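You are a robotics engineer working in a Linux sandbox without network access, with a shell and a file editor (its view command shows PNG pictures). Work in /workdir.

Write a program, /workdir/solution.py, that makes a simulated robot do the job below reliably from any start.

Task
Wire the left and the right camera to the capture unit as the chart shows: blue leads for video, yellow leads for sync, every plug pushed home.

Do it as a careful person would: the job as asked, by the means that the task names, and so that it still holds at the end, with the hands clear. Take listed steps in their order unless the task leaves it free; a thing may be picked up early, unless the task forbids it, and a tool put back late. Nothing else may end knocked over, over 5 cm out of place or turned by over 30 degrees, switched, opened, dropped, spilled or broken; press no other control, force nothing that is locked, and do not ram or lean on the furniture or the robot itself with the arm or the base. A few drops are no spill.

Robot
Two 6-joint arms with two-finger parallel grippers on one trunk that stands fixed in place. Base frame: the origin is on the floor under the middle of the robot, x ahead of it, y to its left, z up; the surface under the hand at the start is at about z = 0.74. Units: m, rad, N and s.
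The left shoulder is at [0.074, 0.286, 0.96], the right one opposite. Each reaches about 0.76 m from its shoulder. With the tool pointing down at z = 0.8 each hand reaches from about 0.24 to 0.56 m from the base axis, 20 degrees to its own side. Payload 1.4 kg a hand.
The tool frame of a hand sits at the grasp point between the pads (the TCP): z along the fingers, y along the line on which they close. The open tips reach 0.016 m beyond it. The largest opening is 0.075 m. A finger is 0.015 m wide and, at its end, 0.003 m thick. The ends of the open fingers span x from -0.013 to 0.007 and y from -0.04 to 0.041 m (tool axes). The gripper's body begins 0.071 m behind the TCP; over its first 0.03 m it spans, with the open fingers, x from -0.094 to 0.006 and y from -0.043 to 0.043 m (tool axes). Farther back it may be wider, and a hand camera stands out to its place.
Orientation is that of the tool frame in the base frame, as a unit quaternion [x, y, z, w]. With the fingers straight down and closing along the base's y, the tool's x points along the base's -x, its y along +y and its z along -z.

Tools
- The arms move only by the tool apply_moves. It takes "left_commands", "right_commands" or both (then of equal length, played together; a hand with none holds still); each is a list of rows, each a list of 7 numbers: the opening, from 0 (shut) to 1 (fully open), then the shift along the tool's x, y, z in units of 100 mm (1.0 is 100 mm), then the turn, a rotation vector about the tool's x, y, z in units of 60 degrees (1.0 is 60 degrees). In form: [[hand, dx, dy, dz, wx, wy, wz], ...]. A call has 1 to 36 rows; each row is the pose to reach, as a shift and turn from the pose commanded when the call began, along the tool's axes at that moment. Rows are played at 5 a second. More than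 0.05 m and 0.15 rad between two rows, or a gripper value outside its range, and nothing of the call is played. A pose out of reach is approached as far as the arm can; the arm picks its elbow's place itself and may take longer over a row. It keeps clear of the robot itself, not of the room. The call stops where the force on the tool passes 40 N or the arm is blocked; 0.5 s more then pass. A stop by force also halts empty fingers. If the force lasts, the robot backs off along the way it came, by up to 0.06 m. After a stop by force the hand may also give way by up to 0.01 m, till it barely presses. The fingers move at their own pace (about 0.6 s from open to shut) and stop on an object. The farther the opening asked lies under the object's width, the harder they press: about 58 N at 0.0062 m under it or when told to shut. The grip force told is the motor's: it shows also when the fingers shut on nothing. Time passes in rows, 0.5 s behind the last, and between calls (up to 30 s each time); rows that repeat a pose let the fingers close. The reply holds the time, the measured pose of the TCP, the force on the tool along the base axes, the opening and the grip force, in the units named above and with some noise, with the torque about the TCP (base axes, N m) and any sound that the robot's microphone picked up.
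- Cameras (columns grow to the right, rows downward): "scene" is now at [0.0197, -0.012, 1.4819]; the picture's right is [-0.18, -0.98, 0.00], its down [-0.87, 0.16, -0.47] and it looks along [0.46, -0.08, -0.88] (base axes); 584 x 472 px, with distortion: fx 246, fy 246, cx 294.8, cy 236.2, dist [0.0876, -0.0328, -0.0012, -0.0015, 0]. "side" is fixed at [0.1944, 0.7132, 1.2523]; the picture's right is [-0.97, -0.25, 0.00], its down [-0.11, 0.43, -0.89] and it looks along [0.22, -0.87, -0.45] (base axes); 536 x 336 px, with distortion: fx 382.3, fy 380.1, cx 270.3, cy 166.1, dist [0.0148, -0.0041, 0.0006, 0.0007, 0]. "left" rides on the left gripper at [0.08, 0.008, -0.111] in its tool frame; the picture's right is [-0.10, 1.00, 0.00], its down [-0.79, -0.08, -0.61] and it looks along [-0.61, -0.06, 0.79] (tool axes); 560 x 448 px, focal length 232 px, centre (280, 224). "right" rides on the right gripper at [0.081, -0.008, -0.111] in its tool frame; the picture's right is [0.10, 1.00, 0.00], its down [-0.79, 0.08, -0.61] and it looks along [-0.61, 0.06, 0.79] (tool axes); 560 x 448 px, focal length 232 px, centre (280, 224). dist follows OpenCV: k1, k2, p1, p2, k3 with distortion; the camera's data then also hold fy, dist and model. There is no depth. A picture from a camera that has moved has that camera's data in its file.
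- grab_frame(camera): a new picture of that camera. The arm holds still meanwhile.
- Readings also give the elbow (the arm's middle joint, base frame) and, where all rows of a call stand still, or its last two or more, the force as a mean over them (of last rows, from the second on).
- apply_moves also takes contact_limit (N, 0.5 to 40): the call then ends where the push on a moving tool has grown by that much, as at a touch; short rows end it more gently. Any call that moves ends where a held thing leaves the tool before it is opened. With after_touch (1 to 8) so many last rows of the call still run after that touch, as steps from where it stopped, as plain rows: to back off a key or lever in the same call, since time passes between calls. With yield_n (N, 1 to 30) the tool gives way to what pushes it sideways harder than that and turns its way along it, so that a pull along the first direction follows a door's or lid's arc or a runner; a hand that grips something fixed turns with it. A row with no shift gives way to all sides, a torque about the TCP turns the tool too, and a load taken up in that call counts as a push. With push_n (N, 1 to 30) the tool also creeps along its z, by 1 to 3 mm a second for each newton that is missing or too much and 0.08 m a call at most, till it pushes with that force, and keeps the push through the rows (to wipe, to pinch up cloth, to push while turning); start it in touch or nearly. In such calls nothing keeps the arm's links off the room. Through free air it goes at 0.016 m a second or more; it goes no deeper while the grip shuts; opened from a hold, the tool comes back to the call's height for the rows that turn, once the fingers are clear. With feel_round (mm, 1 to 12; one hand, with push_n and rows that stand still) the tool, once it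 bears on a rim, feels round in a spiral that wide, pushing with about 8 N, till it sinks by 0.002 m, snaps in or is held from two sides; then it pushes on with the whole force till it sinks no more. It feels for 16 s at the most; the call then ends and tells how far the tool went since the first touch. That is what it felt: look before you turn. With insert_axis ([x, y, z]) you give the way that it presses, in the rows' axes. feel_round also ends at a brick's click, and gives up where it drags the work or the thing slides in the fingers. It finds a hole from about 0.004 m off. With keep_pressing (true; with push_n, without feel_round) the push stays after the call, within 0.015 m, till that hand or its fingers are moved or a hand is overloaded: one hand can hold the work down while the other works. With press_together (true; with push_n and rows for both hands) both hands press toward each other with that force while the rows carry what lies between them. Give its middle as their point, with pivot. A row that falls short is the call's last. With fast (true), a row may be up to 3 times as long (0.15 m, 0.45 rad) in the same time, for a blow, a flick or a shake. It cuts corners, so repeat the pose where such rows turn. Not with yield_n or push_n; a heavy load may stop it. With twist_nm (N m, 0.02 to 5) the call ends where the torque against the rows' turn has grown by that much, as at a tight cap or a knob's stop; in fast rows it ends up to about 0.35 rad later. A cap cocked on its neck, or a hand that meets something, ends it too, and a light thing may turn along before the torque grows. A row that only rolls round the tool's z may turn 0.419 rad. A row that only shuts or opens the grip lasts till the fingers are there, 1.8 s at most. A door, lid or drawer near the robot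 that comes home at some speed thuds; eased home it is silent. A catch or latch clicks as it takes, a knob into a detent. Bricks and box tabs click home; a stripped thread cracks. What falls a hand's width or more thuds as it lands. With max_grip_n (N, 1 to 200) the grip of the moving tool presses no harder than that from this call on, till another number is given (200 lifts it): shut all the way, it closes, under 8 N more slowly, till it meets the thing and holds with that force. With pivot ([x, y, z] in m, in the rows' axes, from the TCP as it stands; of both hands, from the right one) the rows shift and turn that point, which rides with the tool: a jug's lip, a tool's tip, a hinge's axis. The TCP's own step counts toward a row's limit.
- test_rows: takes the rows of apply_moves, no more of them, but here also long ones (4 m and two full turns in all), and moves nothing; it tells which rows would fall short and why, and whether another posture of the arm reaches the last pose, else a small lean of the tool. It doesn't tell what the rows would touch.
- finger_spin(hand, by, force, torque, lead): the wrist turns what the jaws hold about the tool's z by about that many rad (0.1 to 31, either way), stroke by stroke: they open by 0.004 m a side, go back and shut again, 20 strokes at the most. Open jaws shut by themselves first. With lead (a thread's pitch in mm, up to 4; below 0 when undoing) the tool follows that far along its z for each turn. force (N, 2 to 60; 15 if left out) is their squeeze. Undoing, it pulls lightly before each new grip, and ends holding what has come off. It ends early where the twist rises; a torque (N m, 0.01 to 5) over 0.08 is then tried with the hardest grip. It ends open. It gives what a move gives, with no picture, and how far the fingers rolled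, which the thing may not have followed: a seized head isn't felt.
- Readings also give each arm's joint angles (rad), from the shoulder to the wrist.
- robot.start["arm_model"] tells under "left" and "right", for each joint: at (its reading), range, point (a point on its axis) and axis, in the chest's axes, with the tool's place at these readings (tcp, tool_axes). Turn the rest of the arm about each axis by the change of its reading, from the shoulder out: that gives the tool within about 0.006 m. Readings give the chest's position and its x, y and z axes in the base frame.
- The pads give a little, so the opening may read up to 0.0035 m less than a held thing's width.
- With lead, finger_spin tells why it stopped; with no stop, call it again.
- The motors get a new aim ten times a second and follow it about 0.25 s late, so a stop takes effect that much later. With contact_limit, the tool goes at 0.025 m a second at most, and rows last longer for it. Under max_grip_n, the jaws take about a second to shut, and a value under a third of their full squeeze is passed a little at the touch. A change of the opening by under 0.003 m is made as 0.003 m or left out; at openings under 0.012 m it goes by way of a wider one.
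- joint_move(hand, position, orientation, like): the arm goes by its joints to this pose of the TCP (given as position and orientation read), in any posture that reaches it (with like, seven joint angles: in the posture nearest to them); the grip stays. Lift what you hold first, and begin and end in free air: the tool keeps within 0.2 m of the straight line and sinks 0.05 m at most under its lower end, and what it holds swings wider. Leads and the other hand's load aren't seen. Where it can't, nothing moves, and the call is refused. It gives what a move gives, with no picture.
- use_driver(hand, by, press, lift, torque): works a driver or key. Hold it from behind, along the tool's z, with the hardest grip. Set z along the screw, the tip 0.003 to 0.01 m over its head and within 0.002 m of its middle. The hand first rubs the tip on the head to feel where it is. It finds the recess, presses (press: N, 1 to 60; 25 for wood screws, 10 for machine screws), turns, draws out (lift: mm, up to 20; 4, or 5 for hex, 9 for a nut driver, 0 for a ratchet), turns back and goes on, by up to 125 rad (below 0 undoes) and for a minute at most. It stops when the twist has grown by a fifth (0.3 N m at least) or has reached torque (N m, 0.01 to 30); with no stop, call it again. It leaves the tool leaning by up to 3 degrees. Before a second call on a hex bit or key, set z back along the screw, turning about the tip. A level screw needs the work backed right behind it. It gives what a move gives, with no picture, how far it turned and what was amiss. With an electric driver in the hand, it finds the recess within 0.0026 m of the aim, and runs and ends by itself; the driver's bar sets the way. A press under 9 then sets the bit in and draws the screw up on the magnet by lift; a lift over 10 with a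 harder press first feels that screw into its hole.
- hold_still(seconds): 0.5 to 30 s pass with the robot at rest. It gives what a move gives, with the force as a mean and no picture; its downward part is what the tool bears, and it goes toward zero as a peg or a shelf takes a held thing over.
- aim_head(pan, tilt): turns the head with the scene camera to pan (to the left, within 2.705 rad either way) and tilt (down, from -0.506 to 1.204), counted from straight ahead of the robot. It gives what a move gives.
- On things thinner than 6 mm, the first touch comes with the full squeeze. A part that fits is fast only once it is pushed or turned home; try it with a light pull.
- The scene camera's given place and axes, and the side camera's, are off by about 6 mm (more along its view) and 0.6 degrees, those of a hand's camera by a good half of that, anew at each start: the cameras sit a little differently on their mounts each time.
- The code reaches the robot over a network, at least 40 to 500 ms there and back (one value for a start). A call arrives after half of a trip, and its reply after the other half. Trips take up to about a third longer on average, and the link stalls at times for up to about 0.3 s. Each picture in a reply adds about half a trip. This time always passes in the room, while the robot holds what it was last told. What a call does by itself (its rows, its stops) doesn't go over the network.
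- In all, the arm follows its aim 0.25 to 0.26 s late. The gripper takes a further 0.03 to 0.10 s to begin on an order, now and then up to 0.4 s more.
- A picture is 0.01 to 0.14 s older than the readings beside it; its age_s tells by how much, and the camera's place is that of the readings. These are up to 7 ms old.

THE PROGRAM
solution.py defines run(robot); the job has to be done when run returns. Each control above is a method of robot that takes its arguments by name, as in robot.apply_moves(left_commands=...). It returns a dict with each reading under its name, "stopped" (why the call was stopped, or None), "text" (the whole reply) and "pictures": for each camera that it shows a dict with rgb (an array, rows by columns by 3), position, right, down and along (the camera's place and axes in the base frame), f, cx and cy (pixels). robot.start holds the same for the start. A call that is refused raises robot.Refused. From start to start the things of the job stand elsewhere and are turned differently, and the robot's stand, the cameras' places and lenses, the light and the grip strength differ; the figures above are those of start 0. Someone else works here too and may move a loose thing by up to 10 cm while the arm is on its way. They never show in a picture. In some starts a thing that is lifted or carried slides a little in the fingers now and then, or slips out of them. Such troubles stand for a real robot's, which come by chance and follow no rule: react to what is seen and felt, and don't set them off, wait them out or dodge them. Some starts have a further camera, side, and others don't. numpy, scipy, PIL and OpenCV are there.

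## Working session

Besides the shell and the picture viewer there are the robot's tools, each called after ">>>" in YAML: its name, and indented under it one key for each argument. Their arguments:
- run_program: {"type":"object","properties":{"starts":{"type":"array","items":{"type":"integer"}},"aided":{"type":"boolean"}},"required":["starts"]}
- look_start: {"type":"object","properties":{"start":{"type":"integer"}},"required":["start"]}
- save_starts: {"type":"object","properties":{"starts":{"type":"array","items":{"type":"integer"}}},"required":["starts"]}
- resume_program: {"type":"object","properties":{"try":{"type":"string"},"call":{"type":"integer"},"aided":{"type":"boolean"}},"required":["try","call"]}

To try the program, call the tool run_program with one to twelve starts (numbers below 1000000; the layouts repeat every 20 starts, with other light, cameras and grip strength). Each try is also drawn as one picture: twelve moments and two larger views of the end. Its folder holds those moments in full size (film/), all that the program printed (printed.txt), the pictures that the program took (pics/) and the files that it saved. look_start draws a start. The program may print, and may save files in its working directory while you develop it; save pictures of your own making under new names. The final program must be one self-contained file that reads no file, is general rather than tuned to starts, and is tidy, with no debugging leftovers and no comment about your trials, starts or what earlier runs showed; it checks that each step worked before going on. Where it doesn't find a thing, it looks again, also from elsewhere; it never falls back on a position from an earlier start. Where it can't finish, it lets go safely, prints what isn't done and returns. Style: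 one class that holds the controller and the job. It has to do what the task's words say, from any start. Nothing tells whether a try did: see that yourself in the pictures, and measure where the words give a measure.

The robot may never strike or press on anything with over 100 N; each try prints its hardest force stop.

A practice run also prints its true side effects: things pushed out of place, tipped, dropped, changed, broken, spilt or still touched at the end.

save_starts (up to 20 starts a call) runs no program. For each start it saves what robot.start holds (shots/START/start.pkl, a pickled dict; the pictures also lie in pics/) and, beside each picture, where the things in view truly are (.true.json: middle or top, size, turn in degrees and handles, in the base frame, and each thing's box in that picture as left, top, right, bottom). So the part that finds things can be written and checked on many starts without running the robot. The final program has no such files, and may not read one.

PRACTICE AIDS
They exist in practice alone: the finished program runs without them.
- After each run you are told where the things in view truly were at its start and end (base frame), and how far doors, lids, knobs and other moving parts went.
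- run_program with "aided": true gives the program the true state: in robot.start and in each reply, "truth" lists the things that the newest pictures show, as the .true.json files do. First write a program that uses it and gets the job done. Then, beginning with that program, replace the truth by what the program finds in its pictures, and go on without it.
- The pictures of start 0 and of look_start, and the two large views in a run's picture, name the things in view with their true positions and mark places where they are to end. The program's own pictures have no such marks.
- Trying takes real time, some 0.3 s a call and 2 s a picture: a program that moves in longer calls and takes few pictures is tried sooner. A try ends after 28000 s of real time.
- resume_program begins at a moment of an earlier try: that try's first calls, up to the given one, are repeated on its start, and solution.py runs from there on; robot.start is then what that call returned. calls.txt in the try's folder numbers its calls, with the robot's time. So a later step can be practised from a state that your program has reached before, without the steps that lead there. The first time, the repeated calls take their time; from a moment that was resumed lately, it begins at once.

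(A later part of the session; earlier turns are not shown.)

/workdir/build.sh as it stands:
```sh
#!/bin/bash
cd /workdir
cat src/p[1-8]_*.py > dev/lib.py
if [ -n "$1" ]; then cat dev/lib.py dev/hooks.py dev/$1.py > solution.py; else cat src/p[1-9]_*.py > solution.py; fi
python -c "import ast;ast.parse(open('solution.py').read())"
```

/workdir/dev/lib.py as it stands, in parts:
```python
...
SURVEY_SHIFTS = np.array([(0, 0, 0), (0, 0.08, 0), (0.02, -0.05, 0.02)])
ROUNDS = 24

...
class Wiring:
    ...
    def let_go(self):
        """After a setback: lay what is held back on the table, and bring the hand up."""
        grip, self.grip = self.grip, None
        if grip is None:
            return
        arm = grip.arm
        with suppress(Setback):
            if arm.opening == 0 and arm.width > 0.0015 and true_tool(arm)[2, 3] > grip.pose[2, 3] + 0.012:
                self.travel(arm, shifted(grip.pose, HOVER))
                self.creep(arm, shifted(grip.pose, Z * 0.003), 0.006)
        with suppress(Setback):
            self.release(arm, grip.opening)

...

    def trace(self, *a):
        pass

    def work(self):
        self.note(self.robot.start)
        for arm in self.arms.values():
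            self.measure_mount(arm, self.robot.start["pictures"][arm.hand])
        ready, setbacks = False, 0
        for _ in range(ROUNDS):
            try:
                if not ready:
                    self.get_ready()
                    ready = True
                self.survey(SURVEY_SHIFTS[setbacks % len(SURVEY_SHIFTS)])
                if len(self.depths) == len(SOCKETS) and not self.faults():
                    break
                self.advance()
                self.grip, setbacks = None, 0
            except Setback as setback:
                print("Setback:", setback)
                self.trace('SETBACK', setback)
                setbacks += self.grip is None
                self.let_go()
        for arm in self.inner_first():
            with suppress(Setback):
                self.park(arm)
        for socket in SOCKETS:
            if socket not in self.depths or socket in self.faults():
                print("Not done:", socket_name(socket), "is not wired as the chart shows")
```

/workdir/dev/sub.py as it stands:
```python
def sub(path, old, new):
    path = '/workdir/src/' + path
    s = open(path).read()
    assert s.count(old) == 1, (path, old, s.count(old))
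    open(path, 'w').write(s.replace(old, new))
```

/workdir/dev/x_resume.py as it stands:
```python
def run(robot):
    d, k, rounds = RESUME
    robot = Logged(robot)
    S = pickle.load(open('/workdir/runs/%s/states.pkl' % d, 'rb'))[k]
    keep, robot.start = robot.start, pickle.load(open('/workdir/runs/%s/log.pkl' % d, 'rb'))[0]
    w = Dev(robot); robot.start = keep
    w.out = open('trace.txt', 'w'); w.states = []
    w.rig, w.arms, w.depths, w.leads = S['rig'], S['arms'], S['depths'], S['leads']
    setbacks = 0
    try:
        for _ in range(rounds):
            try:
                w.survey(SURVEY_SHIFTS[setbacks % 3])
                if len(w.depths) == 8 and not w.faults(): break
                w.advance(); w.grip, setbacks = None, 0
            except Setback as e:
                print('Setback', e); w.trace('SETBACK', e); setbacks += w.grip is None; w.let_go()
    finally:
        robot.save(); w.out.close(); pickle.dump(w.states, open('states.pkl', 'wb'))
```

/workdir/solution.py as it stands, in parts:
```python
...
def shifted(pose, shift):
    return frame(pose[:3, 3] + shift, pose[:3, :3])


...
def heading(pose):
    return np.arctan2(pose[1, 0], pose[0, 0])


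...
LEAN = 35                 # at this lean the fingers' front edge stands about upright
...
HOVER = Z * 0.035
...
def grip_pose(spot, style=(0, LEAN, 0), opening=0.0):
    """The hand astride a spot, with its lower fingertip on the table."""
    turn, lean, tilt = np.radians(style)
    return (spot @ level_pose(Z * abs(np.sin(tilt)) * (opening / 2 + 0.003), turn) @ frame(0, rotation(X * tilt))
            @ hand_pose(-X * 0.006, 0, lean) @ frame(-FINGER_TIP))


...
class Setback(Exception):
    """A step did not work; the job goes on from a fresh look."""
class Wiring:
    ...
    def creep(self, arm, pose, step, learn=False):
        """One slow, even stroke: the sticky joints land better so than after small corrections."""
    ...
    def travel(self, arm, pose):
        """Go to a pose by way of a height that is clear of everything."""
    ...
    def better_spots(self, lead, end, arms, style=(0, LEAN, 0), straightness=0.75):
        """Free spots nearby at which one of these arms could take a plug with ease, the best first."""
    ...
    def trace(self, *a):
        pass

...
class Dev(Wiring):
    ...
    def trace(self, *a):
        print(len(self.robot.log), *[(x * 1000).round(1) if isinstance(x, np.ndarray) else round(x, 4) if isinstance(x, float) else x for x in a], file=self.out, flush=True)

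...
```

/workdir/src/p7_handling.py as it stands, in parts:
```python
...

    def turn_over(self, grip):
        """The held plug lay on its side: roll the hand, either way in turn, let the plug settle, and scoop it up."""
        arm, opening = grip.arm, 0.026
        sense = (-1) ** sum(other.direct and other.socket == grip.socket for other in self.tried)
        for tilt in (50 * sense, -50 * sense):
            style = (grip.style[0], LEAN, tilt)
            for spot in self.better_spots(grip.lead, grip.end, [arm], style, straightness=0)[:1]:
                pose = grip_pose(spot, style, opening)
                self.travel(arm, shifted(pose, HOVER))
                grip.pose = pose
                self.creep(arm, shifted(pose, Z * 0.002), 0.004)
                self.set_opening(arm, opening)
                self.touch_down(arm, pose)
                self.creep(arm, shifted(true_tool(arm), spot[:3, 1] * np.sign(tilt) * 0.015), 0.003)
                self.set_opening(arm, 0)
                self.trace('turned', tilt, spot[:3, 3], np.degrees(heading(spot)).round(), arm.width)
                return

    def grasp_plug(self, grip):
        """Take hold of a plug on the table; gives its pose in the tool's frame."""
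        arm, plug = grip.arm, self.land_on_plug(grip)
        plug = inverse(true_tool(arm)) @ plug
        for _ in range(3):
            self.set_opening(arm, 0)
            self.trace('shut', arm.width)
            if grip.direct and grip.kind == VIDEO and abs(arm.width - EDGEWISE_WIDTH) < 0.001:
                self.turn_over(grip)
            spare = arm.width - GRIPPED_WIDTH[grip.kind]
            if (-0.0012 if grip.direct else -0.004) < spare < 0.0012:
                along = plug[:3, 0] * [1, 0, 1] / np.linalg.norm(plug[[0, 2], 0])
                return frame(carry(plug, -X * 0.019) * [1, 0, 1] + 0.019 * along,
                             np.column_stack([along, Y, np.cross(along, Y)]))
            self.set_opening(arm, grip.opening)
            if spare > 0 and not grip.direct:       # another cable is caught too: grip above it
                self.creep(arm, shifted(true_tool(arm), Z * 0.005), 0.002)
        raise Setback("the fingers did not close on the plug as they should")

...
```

```bash
cd /workdir; cat runs/022_start19/trace.txt
```

```text
8 SURVEY 0 0 c7 by73 pp | 0 c20 by73 pS | 1 c21 by17 pp | 1 c26 by17 pS [-0.3 -0.6]
8 PLUG IN -0.7 ('unit', 'right', 0) left (0, 35, 0) 0.0312 [427.5 211.9 747. ] 84.0
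12 hover 35 0.5738 [ 12.4   2.    0.    0.    0.  -45.3]
13 touch 0.003 [ 1.4 -3.7  1.2  0.9 -1.5 -6.3] [ 0.7 -3.4  7.5]
14 down 43 0.6825 [ -0.2  -3.1  -2.1 -39.6 -38.4 -63.4] [-0.7 -0.4  1.2]
15 shut 0.013
19 touch 0.003 [  0.5  -1.1  -0.7 -10.2  -9.1  -0.8] [ 0.5 -1.5  4.6]
20 touch 0.006 [  3.2  -1.   -0.5  -9.4 -20.3   3.9] [-4.2 -0.6  6.6]
22 turned -50 [425.9 197.  740. ] 54.0 0.0
24 shut 0.0
26 shut 0.0
27 SETBACK the fingers did not close on the plug as they should
38 SURVEY 1 0 c7 by48 pp | 0 c20 by48 pS | 1 c21 by17 pp | 1 c25 by17 pS [-0.3 -0.5]
38 SHIFT 0.22 ('unit', 'right', 0) left 0 (0, 35, -18) 0.0252 [475.  186.1 747. ] 60.0 [-42.   47.3   0.    0.    0.    0. ]
42 hover 37 0.6167 [ -2.9   0.8   3.3 144.8  20.4 -89.9]
43 touch 0.003 [ 0.1 -1.7  0.7  8.4  1.6 -2.7] [-2.  -1.7  9.3]
45 down 17 0.4146 [  -2.2   -0.4   -0.8  -25.7   -4.2 -134.2] [-5.1 -2.5  0.7]
46 shut 0.013
60 SURVEY 2 0 c7 byinf pp | 0 c22 byinf pS | 1 c21 by18 pp | 1 c24 by18 pS [-0.3 -0.4]
60 PLUG IN -0.55 ('unit', 'right', 0) left (0, 35, 0) 0.0312 [434.3 237.3 747. ] 72.0
64 hover 48 0.8 [  5.9  -0.7   0.    0.    0.  -55.6]
65 touch 0.003 [-0.1 -2.4  1.  -1.6  0.3 -4.8] [-0.9 -3.3  7.7]
66 down 52 0.8814 [   0.5    1.4   -2.1 -201.1  -11.   -33.6] [-0.6 -0.6  1. ]
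67 shut 0.0131
71 touch 0.003 [ 2.3 -1.2  0.7 -2.3 -9.7 -2.1] [ 0.4 -0.8  3.3]
73 turned 50 [416.9 248.3 740. ] 12.0 0.0
75 shut 0.0
77 shut 0.0
78 SETBACK the fingers did not close on the plug as they should
89 SURVEY 3 0 c8 byinf pp | 0 c22 byinf pS | 1 c31 by11 pp | 1 c24 by11 pS [-0.3 -0.5]
89 PLUG IN -0.4 ('unit', 'right', 0) left (0, 35, 0) 0.0312 [407.  280.1 747. ] 60.0
93 hover 34 0.5484 [ 5.2  2.3  0.   0.   0.  38.4]
94 touch 0.003 [  0.4  -2.4   1.1   4.3   0.2 -14.2] [-5.5 -1.   7.4]
95 down 33 0.5789 [ 7.1 -5.7 -0.5 46.5 15.2 18.1] [-2.2 -1.   1.1]
96 shut 0.015
98 held 38 0.6441 [-2.2 -0.2 -1.7  2.8 56.8 -0.7] [-0.2 -0.2 -1.8  2.8 60.6 -0.7] [9.]
99 feel 0.008 [6.2] [-4.8  1.4  1.3]
100 feel 0.016 [6.4] [-6.2  2.2  0.4]
101 face [5.5]
104 held 53 0.8983 [ 0.  -0.  -0.4  7.  38.2 -5.5] [-5.6  0.  -0.2  9.6 98.8 -6.4] [4.7]
105 stroke [0.  0.5] [ 2.1 -0.6  0.1  1.3  8.2 -4.6]
106 push 8 [ 7.3 -0.2 -0.1  0.9  3.1 -4.5] False
107 push 20 [12.7 -0.2  0.2  0.9  0.5 -2.6] True
```

```bash
cd /workdir/dev; python - <<'EOF'
from sub import sub
s = open('/workdir/src/p7_handling.py').read()
a, b = s.index("    def turn_over("), s.index('    def grasp_plug(')
s = s[:a] + '''    def turn_over(self, grip):
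        """The held plug lay on its side: set it down with the hand rolled, this way and that in turn."""
        sense = (-1) ** sum(other.direct and other.socket == grip.socket for other in self.tried)
        for tilt in (50 * sense, -50 * sense):
            style = (grip.style[0], LEAN, tilt)
            spots = self.better_spots(grip.lead, grip.end, [grip.arm], style, straightness=0)
            if spots:
                pose = grip_pose(spots[0], style, grip.opening)
                self.travel(grip.arm, shifted(pose, HOVER))
                grip.pose = pose
                self.creep(grip.arm, shifted(pose, Z * 0.001), 0.004)
                self.trace('turned', tilt, spots[0][:3, 3], np.degrees(heading(spots[0])).round())
                return

''' + s[b:]
open('/workdir/src/p7_handling.py', 'w').write(s)
sub('p7_handling.py', "                self.turn_over(grip)\n", "                self.turn_over(grip)\n                raise Setback(\"a video plug lay on its side\")\n")
EOF
cd ..; ./build.sh x_resume; echo "RESUME = ('015_start19', 3, 6)" >> solution.py; sed -i 's/if len(w.depths) == 8 and not w.faults(): break/if len(w.depths) > len(S["depths"]): break/' solution.py
```

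```text
(no output)
```

>>> resume_program:
  try: "015_start19"
  call: 106
  aided: true

```text
start 19: the program ran to its end; ended at 361 s after 56 calls; force stops 0; side effects: none; picture: runs/023_start19/film.png
truly, at the start (base frame, m): video lead middle [0.231, 0.068, 0.743]; video plug middle [0.249, 0.316, 0.747], turned -4.0 degrees; video plug middle [0.213, -0.18, 0.747], turned 176.0 degrees; sync lead middle [0.416, 0.203, 0.743]; sync plug middle [0.391, 0.462, 0.747], turned 1.0 degrees; sync plug middle [0.49, -0.045, 0.747], turned -155.0 degrees; video lead middle [0.401, -0.033, 0.743]; video plug middle [0.431, 0.213, 0.747], turned -14.0 degrees; video plug middle [0.386, -0.28, 0.747], turned 177.0 degrees; sync lead middle [0.377, 0.122, 0.743]; sync plug middle [0.345, 0.381, 0.747], turned 7.0 degrees; sync plug middle [0.414, -0.136, 0.747], turned -168.0 degrees
truly, at the end (base frame, m): video lead middle [0.231, 0.068, 0.743]; video plug middle [0.249, 0.316, 0.747], turned -4.0 degrees; video plug middle [0.213, -0.18, 0.747], turned 176.0 degrees; sync lead middle [0.389, 0.16, 0.757]; sync plug middle [0.473, 0.312, 0.8], turned -90.0 degrees; sync plug middle [0.488, -0.059, 0.747], turned -148.0 degrees; video lead middle [0.366, -0.001, 0.767]; video plug middle [0.473, 0.116, 0.795], turned -90.0 degrees; video plug middle [0.472, -0.132, 0.8], turned -90.0 degrees; sync lead middle [0.353, 0.119, 0.744]; sync plug middle [0.346, 0.377, 0.747], turned 8.0 degrees; sync plug middle [0.399, -0.125, 0.747], turned -147.0 degrees
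Setback a video plug lay on its side
```

```bash
cd /workdir; cat runs/023_start19/trace.txt
```

```text
8 SURVEY 0 0 c7 by73 pp | 0 c20 by73 pS | 1 c22 by17 pp | 1 c26 by17 pS [-0.3 -0.5]
8 PLUG IN -0.7 ('unit', 'right', 0) left (0, 35, 0) 0.0312 [427.5 211.9 747. ] 84.0
12 hover 42 0.6774 [  8.8   1.8  -2.   71.6 -21.8 -38.5]
13 touch 0.003 [ 0.1 -3.1  1.   1.7  0.  -4.5] [-0.3 -2.6  7.8]
14 down 41 0.6613 [   5.6   -5.8   -1.6 -110.8  -50.6  -59.8] [-2.7 -0.1  1. ]
15 shut 0.013
17 turned -50 [425.9 197.  740. ] 54.0
17 SETBACK a video plug lay on its side
28 SURVEY 1 0 c7 by60 pp | 0 c22 by60 pS | 1 c25 by14 pp | 1 c25 by14 pS [-0.3 -0.5]
28 PLUG IN -0.26 ('unit', 'right', 0) left (10, 35, 0) 0.0336 [441.7 204.8 747. ] 66.0
32 hover 56 0.918 [ -1.9   1.4   0.    0.    0.  -16.3]
33 touch 0.003 [1.4 2.1 1.1 5.8 1.4 7.2] [-0.2  0.8  3. ]
34 down 45 0.8036 [  2.4   0.8  -0.9 144.7  37.6  47.5] [2.3 0.2 1.1]
35 shut 0.015
37 held 56 0.918 [ 0.7  0.2  1.4 -0.1 14.8  5.1] [-1.6  0.2  1.3 -0.1 19.5  5.1] [5.7]
38 feel 0.008 [0.8] [-5.3  1.6  0.8]
39 face [0.4]
42 held 56 0.918 [ 0.   0.2 -0.  -4.7  5.9  3.7] [-2.   0.4  1.4 -4.7 25.4  8.9] [5.5]
43 stroke [0.  0.5] [ 1.5  0.8 -1.3  1.5  9.   2.9]
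44 push 8 [ 7.1  0.5  0.   3.   5.5 -0.1] False
45 push 20 [13.1  0.3  0.1  1.4  1.4  2.6] True
56 SURVEY 2 0 c7 byinf pp | 0 c19 byinf SS | 1 c33 by8 pp | 1 c24 by8 pS [-0.2  0.  -0.5]
```

```bash
cd /workdir; cat > build.sh <<'EOF'
#!/bin/bash
cd /workdir
cat src/p[1-8]_*.py > dev/lib.py
if [ -n "$1" ]; then cat dev/lib.py dev/hooks.py dev/$1.py > solution.py
else cat src/p[1-9]_*.py | grep -v 'self\.trace(' > solution.py; fi
python -c "import ast;ast.parse(open('solution.py').read())"
EOF
cd dev; python - <<'EOF'
from sub import sub
sub('p8_plan.py', '''    def trace(self, *a):
        pass

''', '')
sub('p6_motion.py', "ROUNDS = 24", "ROUNDS = 40")
sub('p8_plan.py', "            except Setback as setback:", "            except (Setback, self.robot.Refused) as setback:")
sub('p8_plan.py', "            with suppress(Setback):", "            with suppress(Setback, self.robot.Refused):")
s = open('/workdir/src/p7_handling.py').read()
s = s.replace("with suppress(Setback):", "with suppress(Setback, self.robot.Refused):")
open('/workdir/src/p7_handling.py', 'w').write(s)
EOF
cd ..; ./build.sh x_job
```

```text
(no output)
```

>>> run_program:
  starts: [4,6,7,9,10,11,12,14,15,16,18]
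  aided: true

```text
start 4: the program ran to its end; ended at 1434 s after 572 calls; force stops 0; side effects: none; picture: runs/024_start4/film.png
truly, at the start (base frame, m): video lead middle [0.284, -0.131, 0.744]; video plug middle [0.247, 0.112, 0.747], turned 4.0 degrees; video plug middle [0.329, -0.374, 0.747], turned -170.0 degrees; sync lead middle [0.283, -0.14, 0.743]; sync plug middle [0.308, 0.12, 0.747], turned -1.0 degrees; sync plug middle [0.252, -0.4, 0.747], turned 174.0 degrees; video lead middle [0.339, 0.116, 0.743]; video plug middle [0.331, 0.364, 0.747], turned 2.0 degrees; video plug middle [0.353, -0.133, 0.747], turned -174.0 degrees; sync lead middle [0.367, -0.002, 0.743]; sync plug middle [0.406, 0.256, 0.747], turned -9.0 degrees; sync plug middle [0.327, -0.26, 0.747], turned 171.0 degrees
truly, at the end (base frame, m): video lead middle [0.357, -0.104, 0.768]; video plug middle [0.473, 0.016, 0.795], turned -90.0 degrees; video plug middle [0.472, -0.232, 0.8], turned -90.0 degrees; sync lead middle [0.343, -0.175, 0.768]; sync plug middle [0.473, -0.088, 0.795], turned -90.0 degrees; sync plug middle [0.473, -0.268, 0.8], turned -90.0 degrees; video lead middle [0.351, 0.159, 0.768]; video plug middle [0.472, 0.248, 0.8], turned -90.0 degrees; video plug middle [0.473, 0.068, 0.795], turned -90.0 degrees; sync lead middle [0.353, 0.085, 0.765]; sync plug middle [0.473, 0.212, 0.8], turned -90.0 degrees; sync plug middle [0.473, -0.036, 0.795], turned -90.0 degrees
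Setback: the plug has slid in the fingers
Setback: the plug has slid in the fingers
Setback: the plug does not go into the right sync socket of the unit
Setback: the plug has slid in the fingers
Setback: the plug has slid in the fingers
seated 8 surveys 19

start 6: the program ran to its end; ended at 1582 s after 640 calls; force stops 0; side effects: none; picture: runs/024_start6/film.png
truly, at the start (base frame, m): video lead middle [0.395, 0.055, 0.743]; video plug middle [0.343, 0.296, 0.747], turned 8.0 degrees; video plug middle [0.426, -0.187, 0.749], turned 178.0 degrees; sync lead middle [0.288, -0.043, 0.743]; sync plug middle [0.311, 0.217, 0.747], turned -5.0 degrees; sync plug middle [0.265, -0.303, 0.747], turned 175.0 degrees; video lead middle [0.404, -0.102, 0.744]; video plug middle [0.456, 0.141, 0.747], turned -12.0 degrees; video plug middle [0.354, -0.345, 0.747], turned 169.0 degrees; sync lead middle [0.436, -0.04, 0.745]; sync plug middle [0.408, 0.217, 0.747], turned 5.0 degrees; sync plug middle [0.429, -0.298, 0.747], turned 173.0 degrees
truly, at the end (base frame, m): video lead middle [0.362, 0.077, 0.769]; video plug middle [0.472, 0.198, 0.8], turned -90.0 degrees; video plug middle [0.472, 0.018, 0.795], turned -90.0 degrees; sync lead middle [0.344, -0.221, 0.768]; sync plug middle [0.473, -0.138, 0.795], turned -90.0 degrees; sync plug middle [0.473, -0.318, 0.8], turned -90.0 degrees; video lead middle [0.365, -0.135, 0.773]; video plug middle [0.472, -0.034, 0.795], turned -91.0 degrees; video plug middle [0.472, -0.282, 0.8], turned -90.0 degrees; sync lead middle [0.356, 0.067, 0.77]; sync plug middle [0.473, 0.162, 0.8], turned -90.0 degrees; sync plug middle [0.473, -0.086, 0.795], turned -90.0 degrees
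Setback: the plug has slid in the fingers
Setback: a sync plug is no longer where it was seen
Setback: a sync plug is no longer where it was seen
Setback: a sync plug is no longer where it was seen
Setback: a sync plug is no longer where it was seen
Setback: a sync plug is no longer where it was seen
Setback: the plug has slid in the fingers
Setback: a sync cable is no longer where it was seen
Setback: the plug has slid in the fingers
Setback: the plug has slid in the fingers
Setback: a sync plug is no longer where it was seen
Setback: a sync plug is not between the fingers
Setback: a sync plug is no longer where it was seen
seated 8 surveys 26

start 7: the program ran to its end; ended at 755 s after 337 calls; force stops 0; side effects: none; picture: runs/024_start7/film.png
truly, at the start (base frame, m): video lead middle [0.334, -0.065, 0.744]; video plug middle [0.271, 0.173, 0.747], turned 6.0 degrees; video plug middle [0.384, -0.303, 0.747], turned -179.0 degrees; sync lead middle [0.346, -0.039, 0.743]; sync plug middle [0.349, 0.22, 0.747], turned 4.0 degrees; sync plug middle [0.315, -0.295, 0.747], turned 177.0 degrees; video lead middle [0.396, 0.031, 0.743]; video plug middle [0.392, 0.28, 0.747], turned 1.0 degrees; video plug middle [0.398, -0.217, 0.747], turned -179.0 degrees; sync lead middle [0.497, -0.059, 0.743]; sync plug middle [0.503, 0.202, 0.747], turned -1.0 degrees; sync plug middle [0.491, -0.32, 0.747], turned 179.0 degrees
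truly, at the end (base frame, m): video lead middle [0.407, -0.054, 0.769]; video plug middle [0.522, 0.066, 0.795], turned -90.0 degrees; video plug middle [0.522, -0.182, 0.8], turned -90.0 degrees; sync lead middle [0.4, 0.143, 0.769]; sync plug middle [0.523, 0.262, 0.8], turned -90.0 degrees; sync plug middle [0.523, 0.014, 0.795], turned -90.0 degrees; video lead middle [0.419, 0.173, 0.767]; video plug middle [0.522, 0.298, 0.8], turned -90.0 degrees; video plug middle [0.523, 0.118, 0.795], turned -90.0 degrees; sync lead middle [0.437, -0.061, 0.777]; sync plug middle [0.523, -0.038, 0.795], turned -91.0 degrees; sync plug middle [0.522, -0.218, 0.8], turned -91.0 degrees
seated 8 surveys 11

start 9: the program ran to its end; ended at 913 s after 408 calls; force stops 0; side effects: none; picture: runs/024_start9/film.png
truly, at the start (base frame, m): video lead middle [0.303, 0.078, 0.746]; video plug middle [0.332, 0.323, 0.747], turned -5.0 degrees; video plug middle [0.258, -0.165, 0.747], turned 164.0 degrees; sync lead middle [0.32, -0.063, 0.744]; sync plug middle [0.288, 0.195, 0.747], turned 12.0 degrees; sync plug middle [0.345, -0.322, 0.747], turned -173.0 degrees; video lead middle [0.395, -0.147, 0.744]; video plug middle [0.327, 0.092, 0.747], turned 16.0 degrees; video plug middle [0.458, -0.387, 0.747], turned -165.0 degrees; sync lead middle [0.399, -0.046, 0.743]; sync plug middle [0.416, 0.214, 0.747], turned -4.0 degrees; sync plug middle [0.381, -0.305, 0.747], turned 180.0 degrees
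truly, at the end (base frame, m): video lead middle [0.351, 0.158, 0.769]; video plug middle [0.473, 0.248, 0.8], turned -90.0 degrees; video plug middle [0.472, 0.068, 0.795], turned -90.0 degrees; sync lead middle [0.353, 0.084, 0.766]; sync plug middle [0.473, 0.212, 0.8], turned -90.0 degrees; sync plug middle [0.473, -0.036, 0.795], turned -90.0 degrees; video lead middle [0.362, -0.1, 0.766]; video plug middle [0.472, 0.016, 0.795], turned -90.0 degrees; video plug middle [0.472, -0.232, 0.8], turned -90.0 degrees; sync lead middle [0.361, -0.141, 0.766]; sync plug middle [0.473, -0.088, 0.795], turned -90.0 degrees; sync plug middle [0.473, -0.268, 0.8], turned -90.0 degrees
seated 8 surveys 14

start 10: the program ran to its end; ended at 687 s after 305 calls; force stops 0; side effects: none; picture: runs/024_start10/film.png
truly, at the start (base frame, m): video lead middle [0.398, 0.004, 0.743]; video plug middle [0.423, 0.251, 0.747], turned -6.0 degrees; video plug middle [0.373, -0.243, 0.747], turned 174.0 degrees; sync lead middle [0.333, 0.076, 0.743]; sync plug middle [0.356, 0.336, 0.747], turned -5.0 degrees; sync plug middle [0.309, -0.184, 0.747], turned 175.0 degrees; video lead middle [0.486, -0.047, 0.743]; video plug middle [0.51, 0.201, 0.747], turned -6.0 degrees; video plug middle [0.46, -0.294, 0.747], turned 174.0 degrees; sync lead middle [0.466, 0.05, 0.743]; sync plug middle [0.518, 0.306, 0.747], turned -11.0 degrees; sync plug middle [0.414, -0.205, 0.747], turned 169.0 degrees
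truly, at the end (base frame, m): video lead middle [0.402, 0.272, 0.767]; video plug middle [0.523, 0.348, 0.8], turned -90.0 degrees; video plug middle [0.522, 0.168, 0.795], turned -90.0 degrees; sync lead middle [0.401, 0.191, 0.768]; sync plug middle [0.523, 0.312, 0.8], turned -90.0 degrees; sync plug middle [0.523, 0.064, 0.795], turned -90.0 degrees; video lead middle [0.41, -0.006, 0.766]; video plug middle [0.522, 0.116, 0.795], turned -90.0 degrees; video plug middle [0.522, -0.132, 0.8], turned -90.0 degrees; sync lead middle [0.395, -0.079, 0.767]; sync plug middle [0.523, 0.012, 0.795], turned -90.0 degrees; sync plug middle [0.523, -0.168, 0.8], turned -90.0 degrees
seated 8 surveys 11

start 11: the program ran to its end; ended at 1016 s after 417 calls; force stops 0; side effects: none; picture: runs/024_start11/film.png
truly, at the start (base frame, m): video lead middle [0.233, -0.178, 0.743]; video plug middle [0.223, 0.07, 0.747], turned 2.0 degrees; video plug middle [0.244, -0.426, 0.747], turned -178.0 degrees; sync lead middle [0.393, -0.031, 0.743]; sync plug middle [0.418, 0.228, 0.747], turned 1.0 degrees; sync plug middle [0.369, -0.292, 0.747], turned 175.0 degrees; video lead middle [0.426, -0.183, 0.743]; video plug middle [0.477, 0.059, 0.747], turned -8.0 degrees; video plug middle [0.362, -0.421, 0.747], turned 169.0 degrees; sync lead middle [0.391, -0.036, 0.745]; sync plug middle [0.357, 0.222, 0.747], turned 3.0 degrees; sync plug middle [0.438, -0.293, 0.748], turned -171.0 degrees
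truly, at the end (base frame, m): video lead middle [0.349, 0.066, 0.768]; video plug middle [0.472, 0.148, 0.8], turned -90.0 degrees; video plug middle [0.472, -0.032, 0.795], turned -90.0 degrees; sync lead middle [0.355, -0.024, 0.769]; sync plug middle [0.473, 0.112, 0.8], turned -90.0 degrees; sync plug middle [0.473, -0.136, 0.795], turned -89.0 degrees; video lead middle [0.357, -0.211, 0.775]; video plug middle [0.472, -0.084, 0.795], turned -89.0 degrees; video plug middle [0.472, -0.332, 0.8], turned -90.0 degrees; sync lead middle [0.355, -0.239, 0.772]; sync plug middle [0.473, -0.188, 0.795], turned 90.0 degrees; sync plug middle [0.473, -0.368, 0.8], turned 90.0 degrees
Setback: the fingers did not close on the plug as they should
Setback: the fingers did not close on the plug as they should
seated 8 surveys 15

start 12: the program ran to its end; ended at 1132 s after 450 calls; force stops 0; side effects: none; picture: runs/024_start12/film.png
truly, at the start (base frame, m): video lead middle [0.242, -0.055, 0.743]; video plug middle [0.246, 0.193, 0.747], turned -1.0 degrees; video plug middle [0.239, -0.304, 0.747], turned 179.0 degrees; sync lead middle [0.341, 0.084, 0.743]; sync plug middle [0.328, 0.345, 0.747], turned 4.0 degrees; sync plug middle [0.336, -0.176, 0.747], turned 177.0 degrees; video lead middle [0.464, 0.067, 0.743]; video plug middle [0.488, 0.314, 0.747], turned -6.0 degrees; video plug middle [0.439, -0.18, 0.747], turned 174.0 degrees; sync lead middle [0.395, -0.053, 0.743]; sync plug middle [0.429, 0.206, 0.747], turned -8.0 degrees; sync plug middle [0.359, -0.311, 0.747], turned 173.0 degrees
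truly, at the end (base frame, m): video lead middle [0.349, 0.166, 0.768]; video plug middle [0.472, 0.248, 0.8], turned -90.0 degrees; video plug middle [0.472, 0.068, 0.794], turned -90.0 degrees; sync lead middle [0.351, 0.092, 0.768]; sync plug middle [0.473, 0.212, 0.8], turned -90.0 degrees; sync plug middle [0.473, -0.036, 0.795], turned -90.0 degrees; video lead middle [0.359, -0.105, 0.766]; video plug middle [0.472, 0.016, 0.795], turned -90.0 degrees; video plug middle [0.472, -0.232, 0.8], turned -90.0 degrees; sync lead middle [0.347, -0.173, 0.766]; sync plug middle [0.473, -0.088, 0.795], turned -90.0 degrees; sync plug middle [0.473, -0.268, 0.8], turned -90.0 degrees
Setback: the plug has slid in the fingers
Setback: the plug has slid in the fingers
Setback: the plug has slid in the fingers
seated 8 surveys 16

start 14: the program ran to its end; ended at 747 s after 320 calls; force stops 1, the hardest at 40 N; side effects: none; picture: runs/024_start14/film.png
truly, at the start (base frame, m): video lead middle [0.304, 0.058, 0.743]; video plug middle [0.283, 0.306, 0.747], turned 5.0 degrees; video plug middle [0.325, -0.19, 0.747], turned -175.0 degrees; sync lead middle [0.458, 0.082, 0.745]; sync plug middle [0.441, 0.336, 0.747], turned -9.0 degrees; sync plug middle [0.464, -0.173, 0.747], turned 168.0 degrees; video lead middle [0.439, 0.088, 0.743]; video plug middle [0.49, 0.332, 0.747], turned -11.0 degrees; video plug middle [0.39, -0.156, 0.747], turned 169.0 degrees; sync lead middle [0.511, -0.11, 0.743]; sync plug middle [0.475, 0.148, 0.747], turned 8.0 degrees; sync plug middle [0.547, -0.369, 0.747], turned -172.0 degrees
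truly, at the end (base frame, m): video lead middle [0.407, -0.104, 0.768]; video plug middle [0.522, 0.016, 0.795], turned -91.0 degrees; video plug middle [0.522, -0.232, 0.8], turned -90.0 degrees; sync lead middle [0.404, 0.081, 0.766]; sync plug middle [0.523, 0.212, 0.8], turned -90.0 degrees; sync plug middle [0.523, -0.036, 0.795], turned -90.0 degrees; video lead middle [0.401, 0.16, 0.768]; video plug middle [0.523, 0.248, 0.8], turned -90.0 degrees; video plug middle [0.522, 0.068, 0.795], turned -90.0 degrees; sync lead middle [0.409, -0.144, 0.766]; sync plug middle [0.523, -0.088, 0.795], turned -91.0 degrees; sync plug middle [0.523, -0.268, 0.8], turned -90.0 degrees
Setback: the plug has slid in the fingers
seated 8 surveys 10

start 15: the program ran to its end; ended at 916 s after 421 calls; force stops 0; side effects: none; picture: runs/024_start15/film.png
truly, at the start (base frame, m): video lead middle [0.344, 0.015, 0.744]; video plug middle [0.38, 0.261, 0.747], turned -4.0 degrees; video plug middle [0.301, -0.23, 0.747], turned 173.0 degrees; sync lead middle [0.329, -0.005, 0.743]; sync plug middle [0.323, 0.255, 0.747], turned -2.0 degrees; sync plug middle [0.334, -0.265, 0.747], turned 178.0 degrees; video lead middle [0.43, -0.228, 0.743]; video plug middle [0.486, 0.014, 0.747], turned -13.0 degrees; video plug middle [0.372, -0.47, 0.747], turned 167.0 degrees; sync lead middle [0.442, -0.004, 0.743]; sync plug middle [0.484, 0.25, 0.747], turned -7.0 degrees; sync plug middle [0.334, -0.233, 0.755], turned 139.0 degrees
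truly, at the end (base frame, m): video lead middle [0.399, 0.065, 0.768]; video plug middle [0.523, 0.148, 0.8], turned -90.0 degrees; video plug middle [0.522, -0.032, 0.795], turned -90.0 degrees; sync lead middle [0.393, -0.274, 0.769]; sync plug middle [0.523, -0.188, 0.795], turned -90.0 degrees; sync plug middle [0.523, -0.368, 0.8], turned -90.0 degrees; video lead middle [0.41, -0.206, 0.766]; video plug middle [0.522, -0.084, 0.795], turned -90.0 degrees; video plug middle [0.522, -0.332, 0.8], turned -90.0 degrees; sync lead middle [0.402, -0.013, 0.767]; sync plug middle [0.523, 0.112, 0.8], turned -90.0 degrees; sync plug middle [0.523, -0.136, 0.795], turned -90.0 degrees
Setback: the plug does not go into the right video socket of the camera
seated 8 surveys 12

start 16: the program ran to its end; ended at 846 s after 382 calls; force stops 0; side effects: none; picture: runs/024_start16/film.png
truly, at the start (base frame, m): video lead middle [0.292, -0.057, 0.743]; video plug middle [0.312, 0.191, 0.747], turned -5.0 degrees; video plug middle [0.271, -0.304, 0.747], turned 175.0 degrees; sync lead middle [0.383, -0.158, 0.743]; sync plug middle [0.375, 0.103, 0.747], turned 2.0 degrees; sync plug middle [0.391, -0.419, 0.747], turned -178.0 degrees; video lead middle [0.403, 0.031, 0.743]; video plug middle [0.405, 0.28, 0.747], turned -1.0 degrees; video plug middle [0.409, -0.217, 0.747], turned -176.0 degrees; sync lead middle [0.472, 0.073, 0.743]; sync plug middle [0.479, 0.334, 0.747], turned -2.0 degrees; sync plug middle [0.463, -0.188, 0.747], turned 178.0 degrees
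truly, at the end (base frame, m): video lead middle [0.406, -0.155, 0.772]; video plug middle [0.523, -0.034, 0.795], turned -90.0 degrees; video plug middle [0.522, -0.282, 0.8], turned -90.0 degrees; sync lead middle [0.393, -0.225, 0.769]; sync plug middle [0.523, -0.138, 0.795], turned -90.0 degrees; sync plug middle [0.523, -0.318, 0.8], turned -90.0 degrees; video lead middle [0.408, 0.096, 0.771]; video plug middle [0.523, 0.198, 0.8], turned -90.0 degrees; video plug middle [0.522, 0.018, 0.795], turned -90.0 degrees; sync lead middle [0.403, 0.037, 0.765]; sync plug middle [0.523, 0.162, 0.8], turned -90.0 degrees; sync plug middle [0.523, -0.086, 0.795], turned -90.0 degrees
Setback: a sync plug is not between the fingers
Setback: the plug has slid in the fingers
seated 8 surveys 13

start 18: the program ran to its end; ended at 625 s after 280 calls; force stops 0; side effects: none; picture: runs/024_start18/film.png
truly, at the start (base frame, m): video lead middle [0.357, 0.044, 0.744]; video plug middle [0.344, 0.288, 0.747], turned 14.0 degrees; video plug middle [0.295, -0.19, 0.748], turned 154.0 degrees; sync lead middle [0.301, 0.021, 0.743]; sync plug middle [0.267, 0.278, 0.747], turned 1.0 degrees; sync plug middle [0.353, -0.234, 0.747], turned -171.0 degrees; video lead middle [0.479, 0.086, 0.743]; video plug middle [0.461, 0.334, 0.747], turned 4.0 degrees; video plug middle [0.495, -0.162, 0.747], turned -176.0 degrees; sync lead middle [0.421, 0.041, 0.743]; sync plug middle [0.422, 0.302, 0.747], turned 0.0 degrees; sync plug middle [0.419, -0.22, 0.747], turned 180.0 degrees
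truly, at the end (base frame, m): video lead middle [0.408, -0.103, 0.768]; video plug middle [0.522, 0.016, 0.795], turned -90.0 degrees; video plug middle [0.522, -0.232, 0.8], turned -90.0 degrees; sync lead middle [0.412, -0.148, 0.772]; sync plug middle [0.523, -0.088, 0.795], turned -90.0 degrees; sync plug middle [0.523, -0.268, 0.8], turned -90.0 degrees; video lead middle [0.401, 0.161, 0.768]; video plug middle [0.522, 0.248, 0.8], turned -90.0 degrees; video plug middle [0.523, 0.068, 0.795], turned -90.0 degrees; sync lead middle [0.402, 0.087, 0.767]; sync plug middle [0.523, 0.212, 0.8], turned -90.0 degrees; sync plug middle [0.523, -0.036, 0.795], turned -90.0 degrees
seated 8 surveys 10
```

```bash
cd /workdir; grep -E "SURVEY|PLUG IN|SHIFT|SETBACK|UNPLUG|hover|held|cable" runs/024_start6/trace.txt | cut -c1-190
```

```text
26 SURVEY 0 0 c15 by41 pp | 0 c16 by41 pp | 1 c23 byinf pp | 1 c27 byinf pp []
26 PLUG IN 0.44 ('camera', 'left', 1) left (-10, 35, 0) 0.0308 [410.5 223.9 747. ] 96.0
31 hover 47 0.9592 [ 2.7  4.7 -1.5 -1.9 45.3 16.4]
36 held 35 0.7955 [-0.1  0.1 -0.   0.2 -0.3 -1.2] [-3.2  0.1 -1.3  0.2 47.7 -1.2] [5.9]
41 held 34 0.7727 [ -0.   -0.3   0.4  -0.6 -27.6  -4.2] [-0.4 -0.4 -1.9 -0.5 20.1 -5.4] [7.8]
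55 SURVEY 1 0 c15 by43 pp | 0 c22 by43 pp | 1 c23 by36 pp | 1 c25 by36 pS [-0.3]
55 PLUG IN -0.7 ('unit', 'left', 1) right (0, 35, 0) 0.0284 [ 473.5 -273.9  747. ] -84.0
59 hover 57 1.0 [ -2.4  -4.2  -1.   -1.6  26.4 -52.9]
65 held 34 0.6538 [  0.4  -0.2  -0.1  -0.2 -16.   -5.5] [-1.  -0.2 -0.4 -0.3  1.1 -5.5] [6.1]
70 held 33 0.6346 [ -0.    0.2   0.2   1.7 -28.8   4.3] [  1.4   0.1  -1.1   1.3 -27.7  -1.2] [7.6]
84 SURVEY 2 0 c14 by45 pp | 0 c18 by45 pp | 1 c18 by57 pp | 1 c15 by57 SS [-0.1 -0.1]
84 PLUG IN 0.56 ('camera', 'right', 0) right (0, 35, 0) 0.0312 [ 379.1 -363.7  747. ] -102.0
89 hover 66 1.0 [ 1.4  1.4  1.9 -4.9 33.8 64.5]
95 held 55 0.8333 [  1.7   0.5   0.7 -15.4 -38.7  12. ] [  0.5   0.5  -0.5 -15.3 -15.1  12.1] [7.3]
100 held 48 0.7164 [ 0.1 -0.1  0.  -1.4  4.8 -4.6] [ -0.9   0.2   0.  -16.7 -10.4   7.5] [5.9]
114 SURVEY 3 0 c18 by48 pS | 0 c20 by48 pp | 1 c19 by47 pp | 1 c15 by47 SS [-0.6  0.  -0.4]
114 PLUG IN -0.7 ('unit', 'right', 0) left (0, 35, 0) 0.0312 [463.7 112.8 747. ] 66.0
118 hover 54 0.931 [ 0.6  6.6 -1.4 19.9 55.  48.3]
123 held 46 0.8214 [  1.   -0.   -0.1   8.6   4.5 -11.6] [ -1.3  -0.   -1.6   8.3  64.7 -11.9] [7.8]
128 held 45 0.7895 [ 0.  -0.1 -0.1  6.3 -5.6 -2.9] [ -1.4  -0.1  -1.7  14.5  59.1 -15. ] [7.5]
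142 SURVEY 4 0 c21 by69 pp | 0 c12 by69 SS | 1 c19 by40 pp | 1 c19 by40 SS [-0.5  0.1 -0.1 -0.2]
142 PLUG IN 0.59 ('camera', 'left', 0) left (-10, 35, 0) 0.0336 [339.1 301.7 747. ] 102.0
147 hover 52 0.8966 [  3.8  -1.4   0.7  18.   16.9 -33.2]
156 held 40 0.7143 [ 1.1  0.1 -0.1  3.2 38.2 -1.5] [ 0.4  0.1 -1.9  3.2 62.6 -1.6] [10.]
161 held 44 0.7857 [  0.1   0.1   0.1   1.  -14.4   3.3] [ 0.3  0.2 -1.7  4.2 48.2  1.7] [9.3]
176 SURVEY 5 0 c25 by24 pS | 0 c13 by24 SS | 1 c20 by45 pp | 1 c20 by45 SS [-0.1 -0.7  0.6 -0.3 -0.1]
176 PLUG IN -0.7 ('unit', 'left', 0) right (0, 35, 0) 0.0312 [ 449.  -180.1  747. ] -60.0
180 hover 68 1.0 [ 1.1 -0.7  0.8 -4.3 13.6 -3.7]
185 held 51 0.7969 [ 1.   0.6 -0.4  3.8 -0.4 16.7] [ 0.1  0.6 -1.8  4.  15.8 16.7] [7.6]
190 held 56 0.8615 [  0.1  -0.2   0.1 -15.8  -1.4  -5.2] [ -1.3   0.3  -1.2 -11.9  14.3  11.6] [6.2]
195 held 50 0.7692 [ 0.1 -0.1 -0.2 -7.4  5.7 -5.8] [ -1.2   0.2  -1.4 -19.3  19.9   5.8] [6.5]
199 held 53 0.8154 [  0.8   0.5   0.2  10.9 -13.6  14.9] [-0.4  0.6 -1.2 -8.3  6.5 20.8] [6.7]
204 held 49 0.7424 [ 0.1 -0.  -0.3 -7.9  7.6 -0.8] [ -1.3   0.5  -1.2 -16.2  14.   20. ] [6.]
218 SURVEY 6 0 c17 by24 SS | 0 c25 by24 SS | 1 c16 by48 pp | 1 c20 by48 SS [-0.  -0.2 -0.5 -0.  -0.2 -0.1]
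218 PLUG IN 1.69 ('camera', 'right', 1) right (0, 35, 0) 0.0284 [ 295.5 -327.9  747. ] -84.0
222 hover 56 1.0 [ -2.8  -0.5   2.7  -7.6  24.5 -37.6]
231 held 31 0.62 [  0.6   0.3   0.2   1.5 -17.4  -7. ] [ 2.4  0.3 -0.3  1.4 11.9 -7.1] [10.]
236 held 30 0.6 [  0.    0.    0.1  -0.9 -33.6   1.7] [  5.1   0.4  -1.1   0.4 -21.7  -5.3] [11.7]
241 held 30 0.5882 [  0.   -0.1   0.2  -0.5 -10.1  -2.9] [  5.1   0.4  -0.9  -0.1 -31.8  -8.2] [11.3]
261 SURVEY 7 0 c16 by22 SS | 0 c25 by22 SS | 1 c24 by101 pS | 1 c22 by101 SS [ 0.4 -0.1 -0.6  0.1 -0.4 -0.  -0.7]
261 SHIFT 0.49 ('unit', 'right', 1) right 5 (0, 35, 0) 0.022 [286.5  93.9 747. ] 96.0 [79.6  8.4  0.  -0.  -0.   0. ]
266 cable 0.907 0.002
284 SURVEY 8 0 c17 by24 SS | 0 c25 by24 SS | 1 c33 by60 pS | 1 c22 by60 SS [-0.  -0.  -0.7 -0.1 -0.2 -0.2 -0.3]
284 PLUG IN -0.65 ('unit', 'right', 1) right (0, 35, 0) 0.0284 [368. 102. 747.] 90.0
289 hover 30 0.5455 [  7.1   3.    0.1   0.6  -1.9 -70.8]
294 held 33 0.4459 [  -1.    -0.5   -3.3    3.  -121.1   47.4] [  -3.1   -0.5    2.4   -7.5 -558.4   47.5] [0.]
295 SETBACK the plug has slid in the fingers
308 SURVEY 9 0 c25 by25 SS | 0 c24 by25 SS | 1 c27 by53 pS | 1 c22 by53 SS [-0.1  0.  -0.5 -0.  -0.3 -0.  -0.6]
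308 PLUG IN -0.21 ('unit', 'right', 1) right (10, 35, 0) 0.0308 [366. 104. 747.] 90.0
313 hover 29 0.4603 [   2.3    0.5    1.6   -2.7   61.3 -296.3]
313 SETBACK a sync plug is no longer where it was seen
325 SURVEY 10 0 c25 by23 SS | 0 c25 by23 SS | 1 c28 by50 pS | 1 c22 by50 SS [ 0.1 -0.2 -0.5  0.1 -0.2  0.1 -0.4]
325 SHIFT 0.05 ('unit', 'right', 1) left 0 (180, 35, 0) 0.0284 [366. 104. 747.] 90.0 [ 20. -20.   0.   0.   0.   0.]
330 hover 24 0.9231 [-10.5  -0.8   2.6   7.2  64.7 -62.8]
330 SETBACK a sync plug is no longer where it was seen
342 SURVEY 11 0 c25 by25 SS | 0 c24 by25 SS | 1 c27 by52 pS | 1 c22 by52 SS [-0.   0.3 -0.5 -0.  -0.2 -0.2 -0.4]
342 PLUG IN 0.14 ('unit', 'right', 1) right (-10, 35, 0) 0.0308 [366. 104. 747.] 90.0
346 hover 26 0.4561 [  5.1   1.1   0.1   4.5  -9.4 123.6]
346 SETBACK a sync plug is no longer where it was seen
357 SURVEY 12 0 c25 by25 SS | 0 c23 by25 SS | 1 c27 by48 pS | 1 c23 by48 SS [-0.1 -0.2 -0.6  0.2 -0.  -0.2 -0.5]
357 SHIFT 0.4 ('unit', 'right', 1) right 0 (0, 35, 0) 0.0284 [366. 104. 747.] 90.0 [  17.3   20.3    0.     0.     0.  -261.8]
362 hover 25 0.4464 [  4.4   1.2   0.6  -0.2  -0.5 -83.1]
362 SETBACK a sync plug is no longer where it was seen
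374 SURVEY 13 0 c25 by25 SS | 0 c24 by25 SS | 1 c28 by50 pS | 1 c22 by50 SS [-0.1 -0.2 -0.4  0.1 -0.1  0.  -0.4]
374 PLUG IN 0.55 ('unit', 'right', 1) right (0, 35, 0) 0.0284 [366. 104. 747.] 90.0
379 hover 27 0.4821 [   5.5    0.9   -0.    -4.     2.6 -113.1]
379 SETBACK a sync plug is no longer where it was seen
391 SURVEY 14 0 c24 by24 SS | 0 c24 by24 SS | 1 c27 by49 pS | 1 c23 by49 SS [ 0.3 -0.2 -0.6  0.1 -0.   0.  -0.4]
391 SHIFT 0.8 ('unit', 'right', 1) left 0 (180, 10, 0) 0.0284 [366. 104. 747.] 90.0 [  20.7   19.9    0.     0.     0.  -261.8]
395 hover 41 1.0 [ -5.3  -1.2   1.7   2.6  34.9 -65.9]
414 SURVEY 15 0 c26 by25 SS | 0 c25 by25 SS | 1 c30 by52 pS | 1 c21 by52 SS [ 0.2 -0.2 -0.8  0.2  0.  -0.1 -0.6]
414 PLUG IN 0.92 ('unit', 'right', 1) right (20, 35, 0) 0.0332 [381.5 103.9 747. ] 84.0
419 hover 33 0.5077 [   6.8    3.5    1.2    3.    65.3 -312.6]
425 held 32 0.5517 [   0.2    0.4   -0.6    1.9 -216.    29.3] [   0.5    0.4   -4.5    2.6 -168.6   29.3] [1.6]
430 held 25 0.4098 [  0.    0.1   0.6   0.7  -4.9 -13.3] [   0.1    0.4   -3.8    4.5 -173.4   16. ] [0.9]
431 SETBACK the plug has slid in the fingers
444 SURVEY 16 0 c25 by25 SS | 0 c25 by25 SS | 1 c28 by58 pS | 1 c22 by58 SS [ 0.2 -0.2 -0.7  0.1 -0.1 -0.2 -0.5]
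444 SHIFT 0.91 ('unit', 'right', 1) right 3 (0, 35, 0) 0.022 [372. 106. 747.] 90.0 [   7.9   22.1    0.    -0.     0.  -261.8]
448 cable 0.1759 0.008
448 SETBACK a sync cable is no longer where it was seen
459 SURVEY 17 0 c26 by24 SS | 0 c24 by24 SS | 1 c28 by45 pS | 1 c22 by45 SS [-0.  -0.2 -0.6  0.3 -0.2 -0.1 -0.4]
459 SHIFT 1.15 ('unit', 'right', 1) right 0 (0, 10, 0) 0.0284 [372. 106. 747.] 90.0 [  0. -20.   0.   0.   0.   0.]
464 hover 33 0.5077 [   5.4   -1.1    2.     3.6   32.7 -131. ]
482 SURVEY 18 0 c19 by26 SS | 0 c24 by26 SS | 1 c26 by58 pS | 1 c23 by58 SS [ 0.  -0.2 -0.4  0.4  0.2 -0.2 -0.2]
482 PLUG IN 0.09 ('unit', 'right', 1) right (0, 35, 0) 0.0284 [374.  80. 747.] 90.0
487 hover 33 0.5789 [   5.3    2.5    0.7    3.7  -10.6 -173.1]
493 held 33 0.5323 [   0.     0.1   -2.3    3.1 -241.8   23.5] [   1.7    0.1   -1.3    2.6 -286.4   23.6] [0.]
494 SETBACK the plug has slid in the fingers
507 SURVEY 19 0 c21 by28 SS | 0 c23 by28 SS | 1 c25 by112 pS | 1 c22 by112 SS [ 0.1 -0.3 -0.6  0.4 -0.  -0.1 -0.6]
507 PLUG IN 0.53 ('unit', 'right', 1) right (10, 35, 0) 0.0308 [371.5  83.9 747. ] 84.0
512 hover 31 0.5167 [   4.9    0.9    0.2   -1.3   68.5 -264.8]
521 held 16 0.3478 [-0.1  0.  -2.3 -0.4 83.3  3.1] [ 4.5  0.  -1.4 -0.5 52.9  3.1] [13.4]
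522 SETBACK the plug has slid in the fingers
535 SURVEY 20 0 c16 by25 SS | 0 c25 by25 SS | 1 c26 by111 pS | 1 c23 by111 SS [ 0.3 -0.2 -0.6  0.2  0.1 -0.1 -0.5]
535 SHIFT 0.64 ('unit', 'right', 1) right 0 (0, 35, 0) 0.0284 [367.5  85.9 747. ] 84.0 [  19.4   18.4    0.    -0.     0.  -261.8]
539 hover 28 0.4912 [   4.7   -0.4    0.5    2.5  -16.8 -181.5]
539 SETBACK a sync plug is no longer where it was seen
550 SURVEY 21 0 c17 by24 SS | 0 c25 by24 SS | 1 c26 by110 pS | 1 c22 by110 SS [ 0.  -0.1 -0.6  0.1 -0.1 -0.1  0. ]
550 PLUG IN 0.88 ('unit', 'right', 1) right (-10, 35, 0) 0.0308 [367.5  83.9 747. ] 84.0
554 hover 31 0.5439 [ 6.3 -0.   0.2 -0.2 -8.2 36.7]
556 SETBACK a sync plug is not between the fingers
567 SURVEY 22 0 c16 by26 SS | 0 c25 by26 SS | 1 c26 by107 pS | 1 c23 by107 SS [-0.1 -0.3 -0.5  0.1 -0.3 -0.  -0.6]
567 SHIFT 1.0 ('unit', 'right', 1) left 0 (180, 35, 0) 0.0284 [367.5  85.9 747. ] 84.0 [ 19.3  17.7   0.   -0.    0.  261.8]
572 hover 21 0.75 [-10.4  -1.7   2.8   2.5  63.1 -91.6]
572 SETBACK a sync plug is no longer where it was seen
584 SURVEY 23 0 c17 by25 SS | 0 c25 by25 SS | 1 c27 by112 pS | 1 c22 by112 SS [ 0.1 -0.3 -0.7  0.2 -0.2  0.  -0.5]
584 SHIFT 1.05 ('unit', 'right', 1) right 3 (0, 35, 0) 0.022 [367.5  85.9 747. ] 84.0 [  10.2   21.3    0.    -0.    -0.  -261.8]
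588 cable 0.5991 0.008
605 SURVEY 24 0 c24 by27 SS | 0 c26 by27 SS | 1 c30 by64 pS | 1 c23 by64 SS [ 0.  -0.1 -0.5 -0.  -0.1 -0.1 -0.4]
605 PLUG IN 0.75 ('unit', 'right', 1) right (0, 35, 0) 0.0284 [396.3 101.3 747. ] 72.0
609 hover 29 0.5179 [   3.3    3.3   -0.3    1.2   15.6 -127.1]
614 held 23 0.697 [ 0.3  0.7 -3.2  0.3 80.3 16.5] [ -2.8   0.7  -1.5   1.9 274.3  16.4] [9.]
619 held 18 0.5455 [  0.   -0.1   1.2  -0.3 -21.4  -4. ] [ -0.5   0.8  -1.1   1.3 252.9  12.5] [11.2]
624 held 21 0.6176 [ 0.  -0.3 -0.  -0.1 -2.1  4.7] [ -0.5   0.5  -1.1   1.8 250.7  17.1] [11.1]
638 SURVEY 25 0 c18 by25 SS | 0 c23 by25 SS | 1 c14 by124 SS | 1 c23 by124 SS [-0.  -0.1 -0.2  0.1 -0.3 -0.1 -0.5 -0.1]
```

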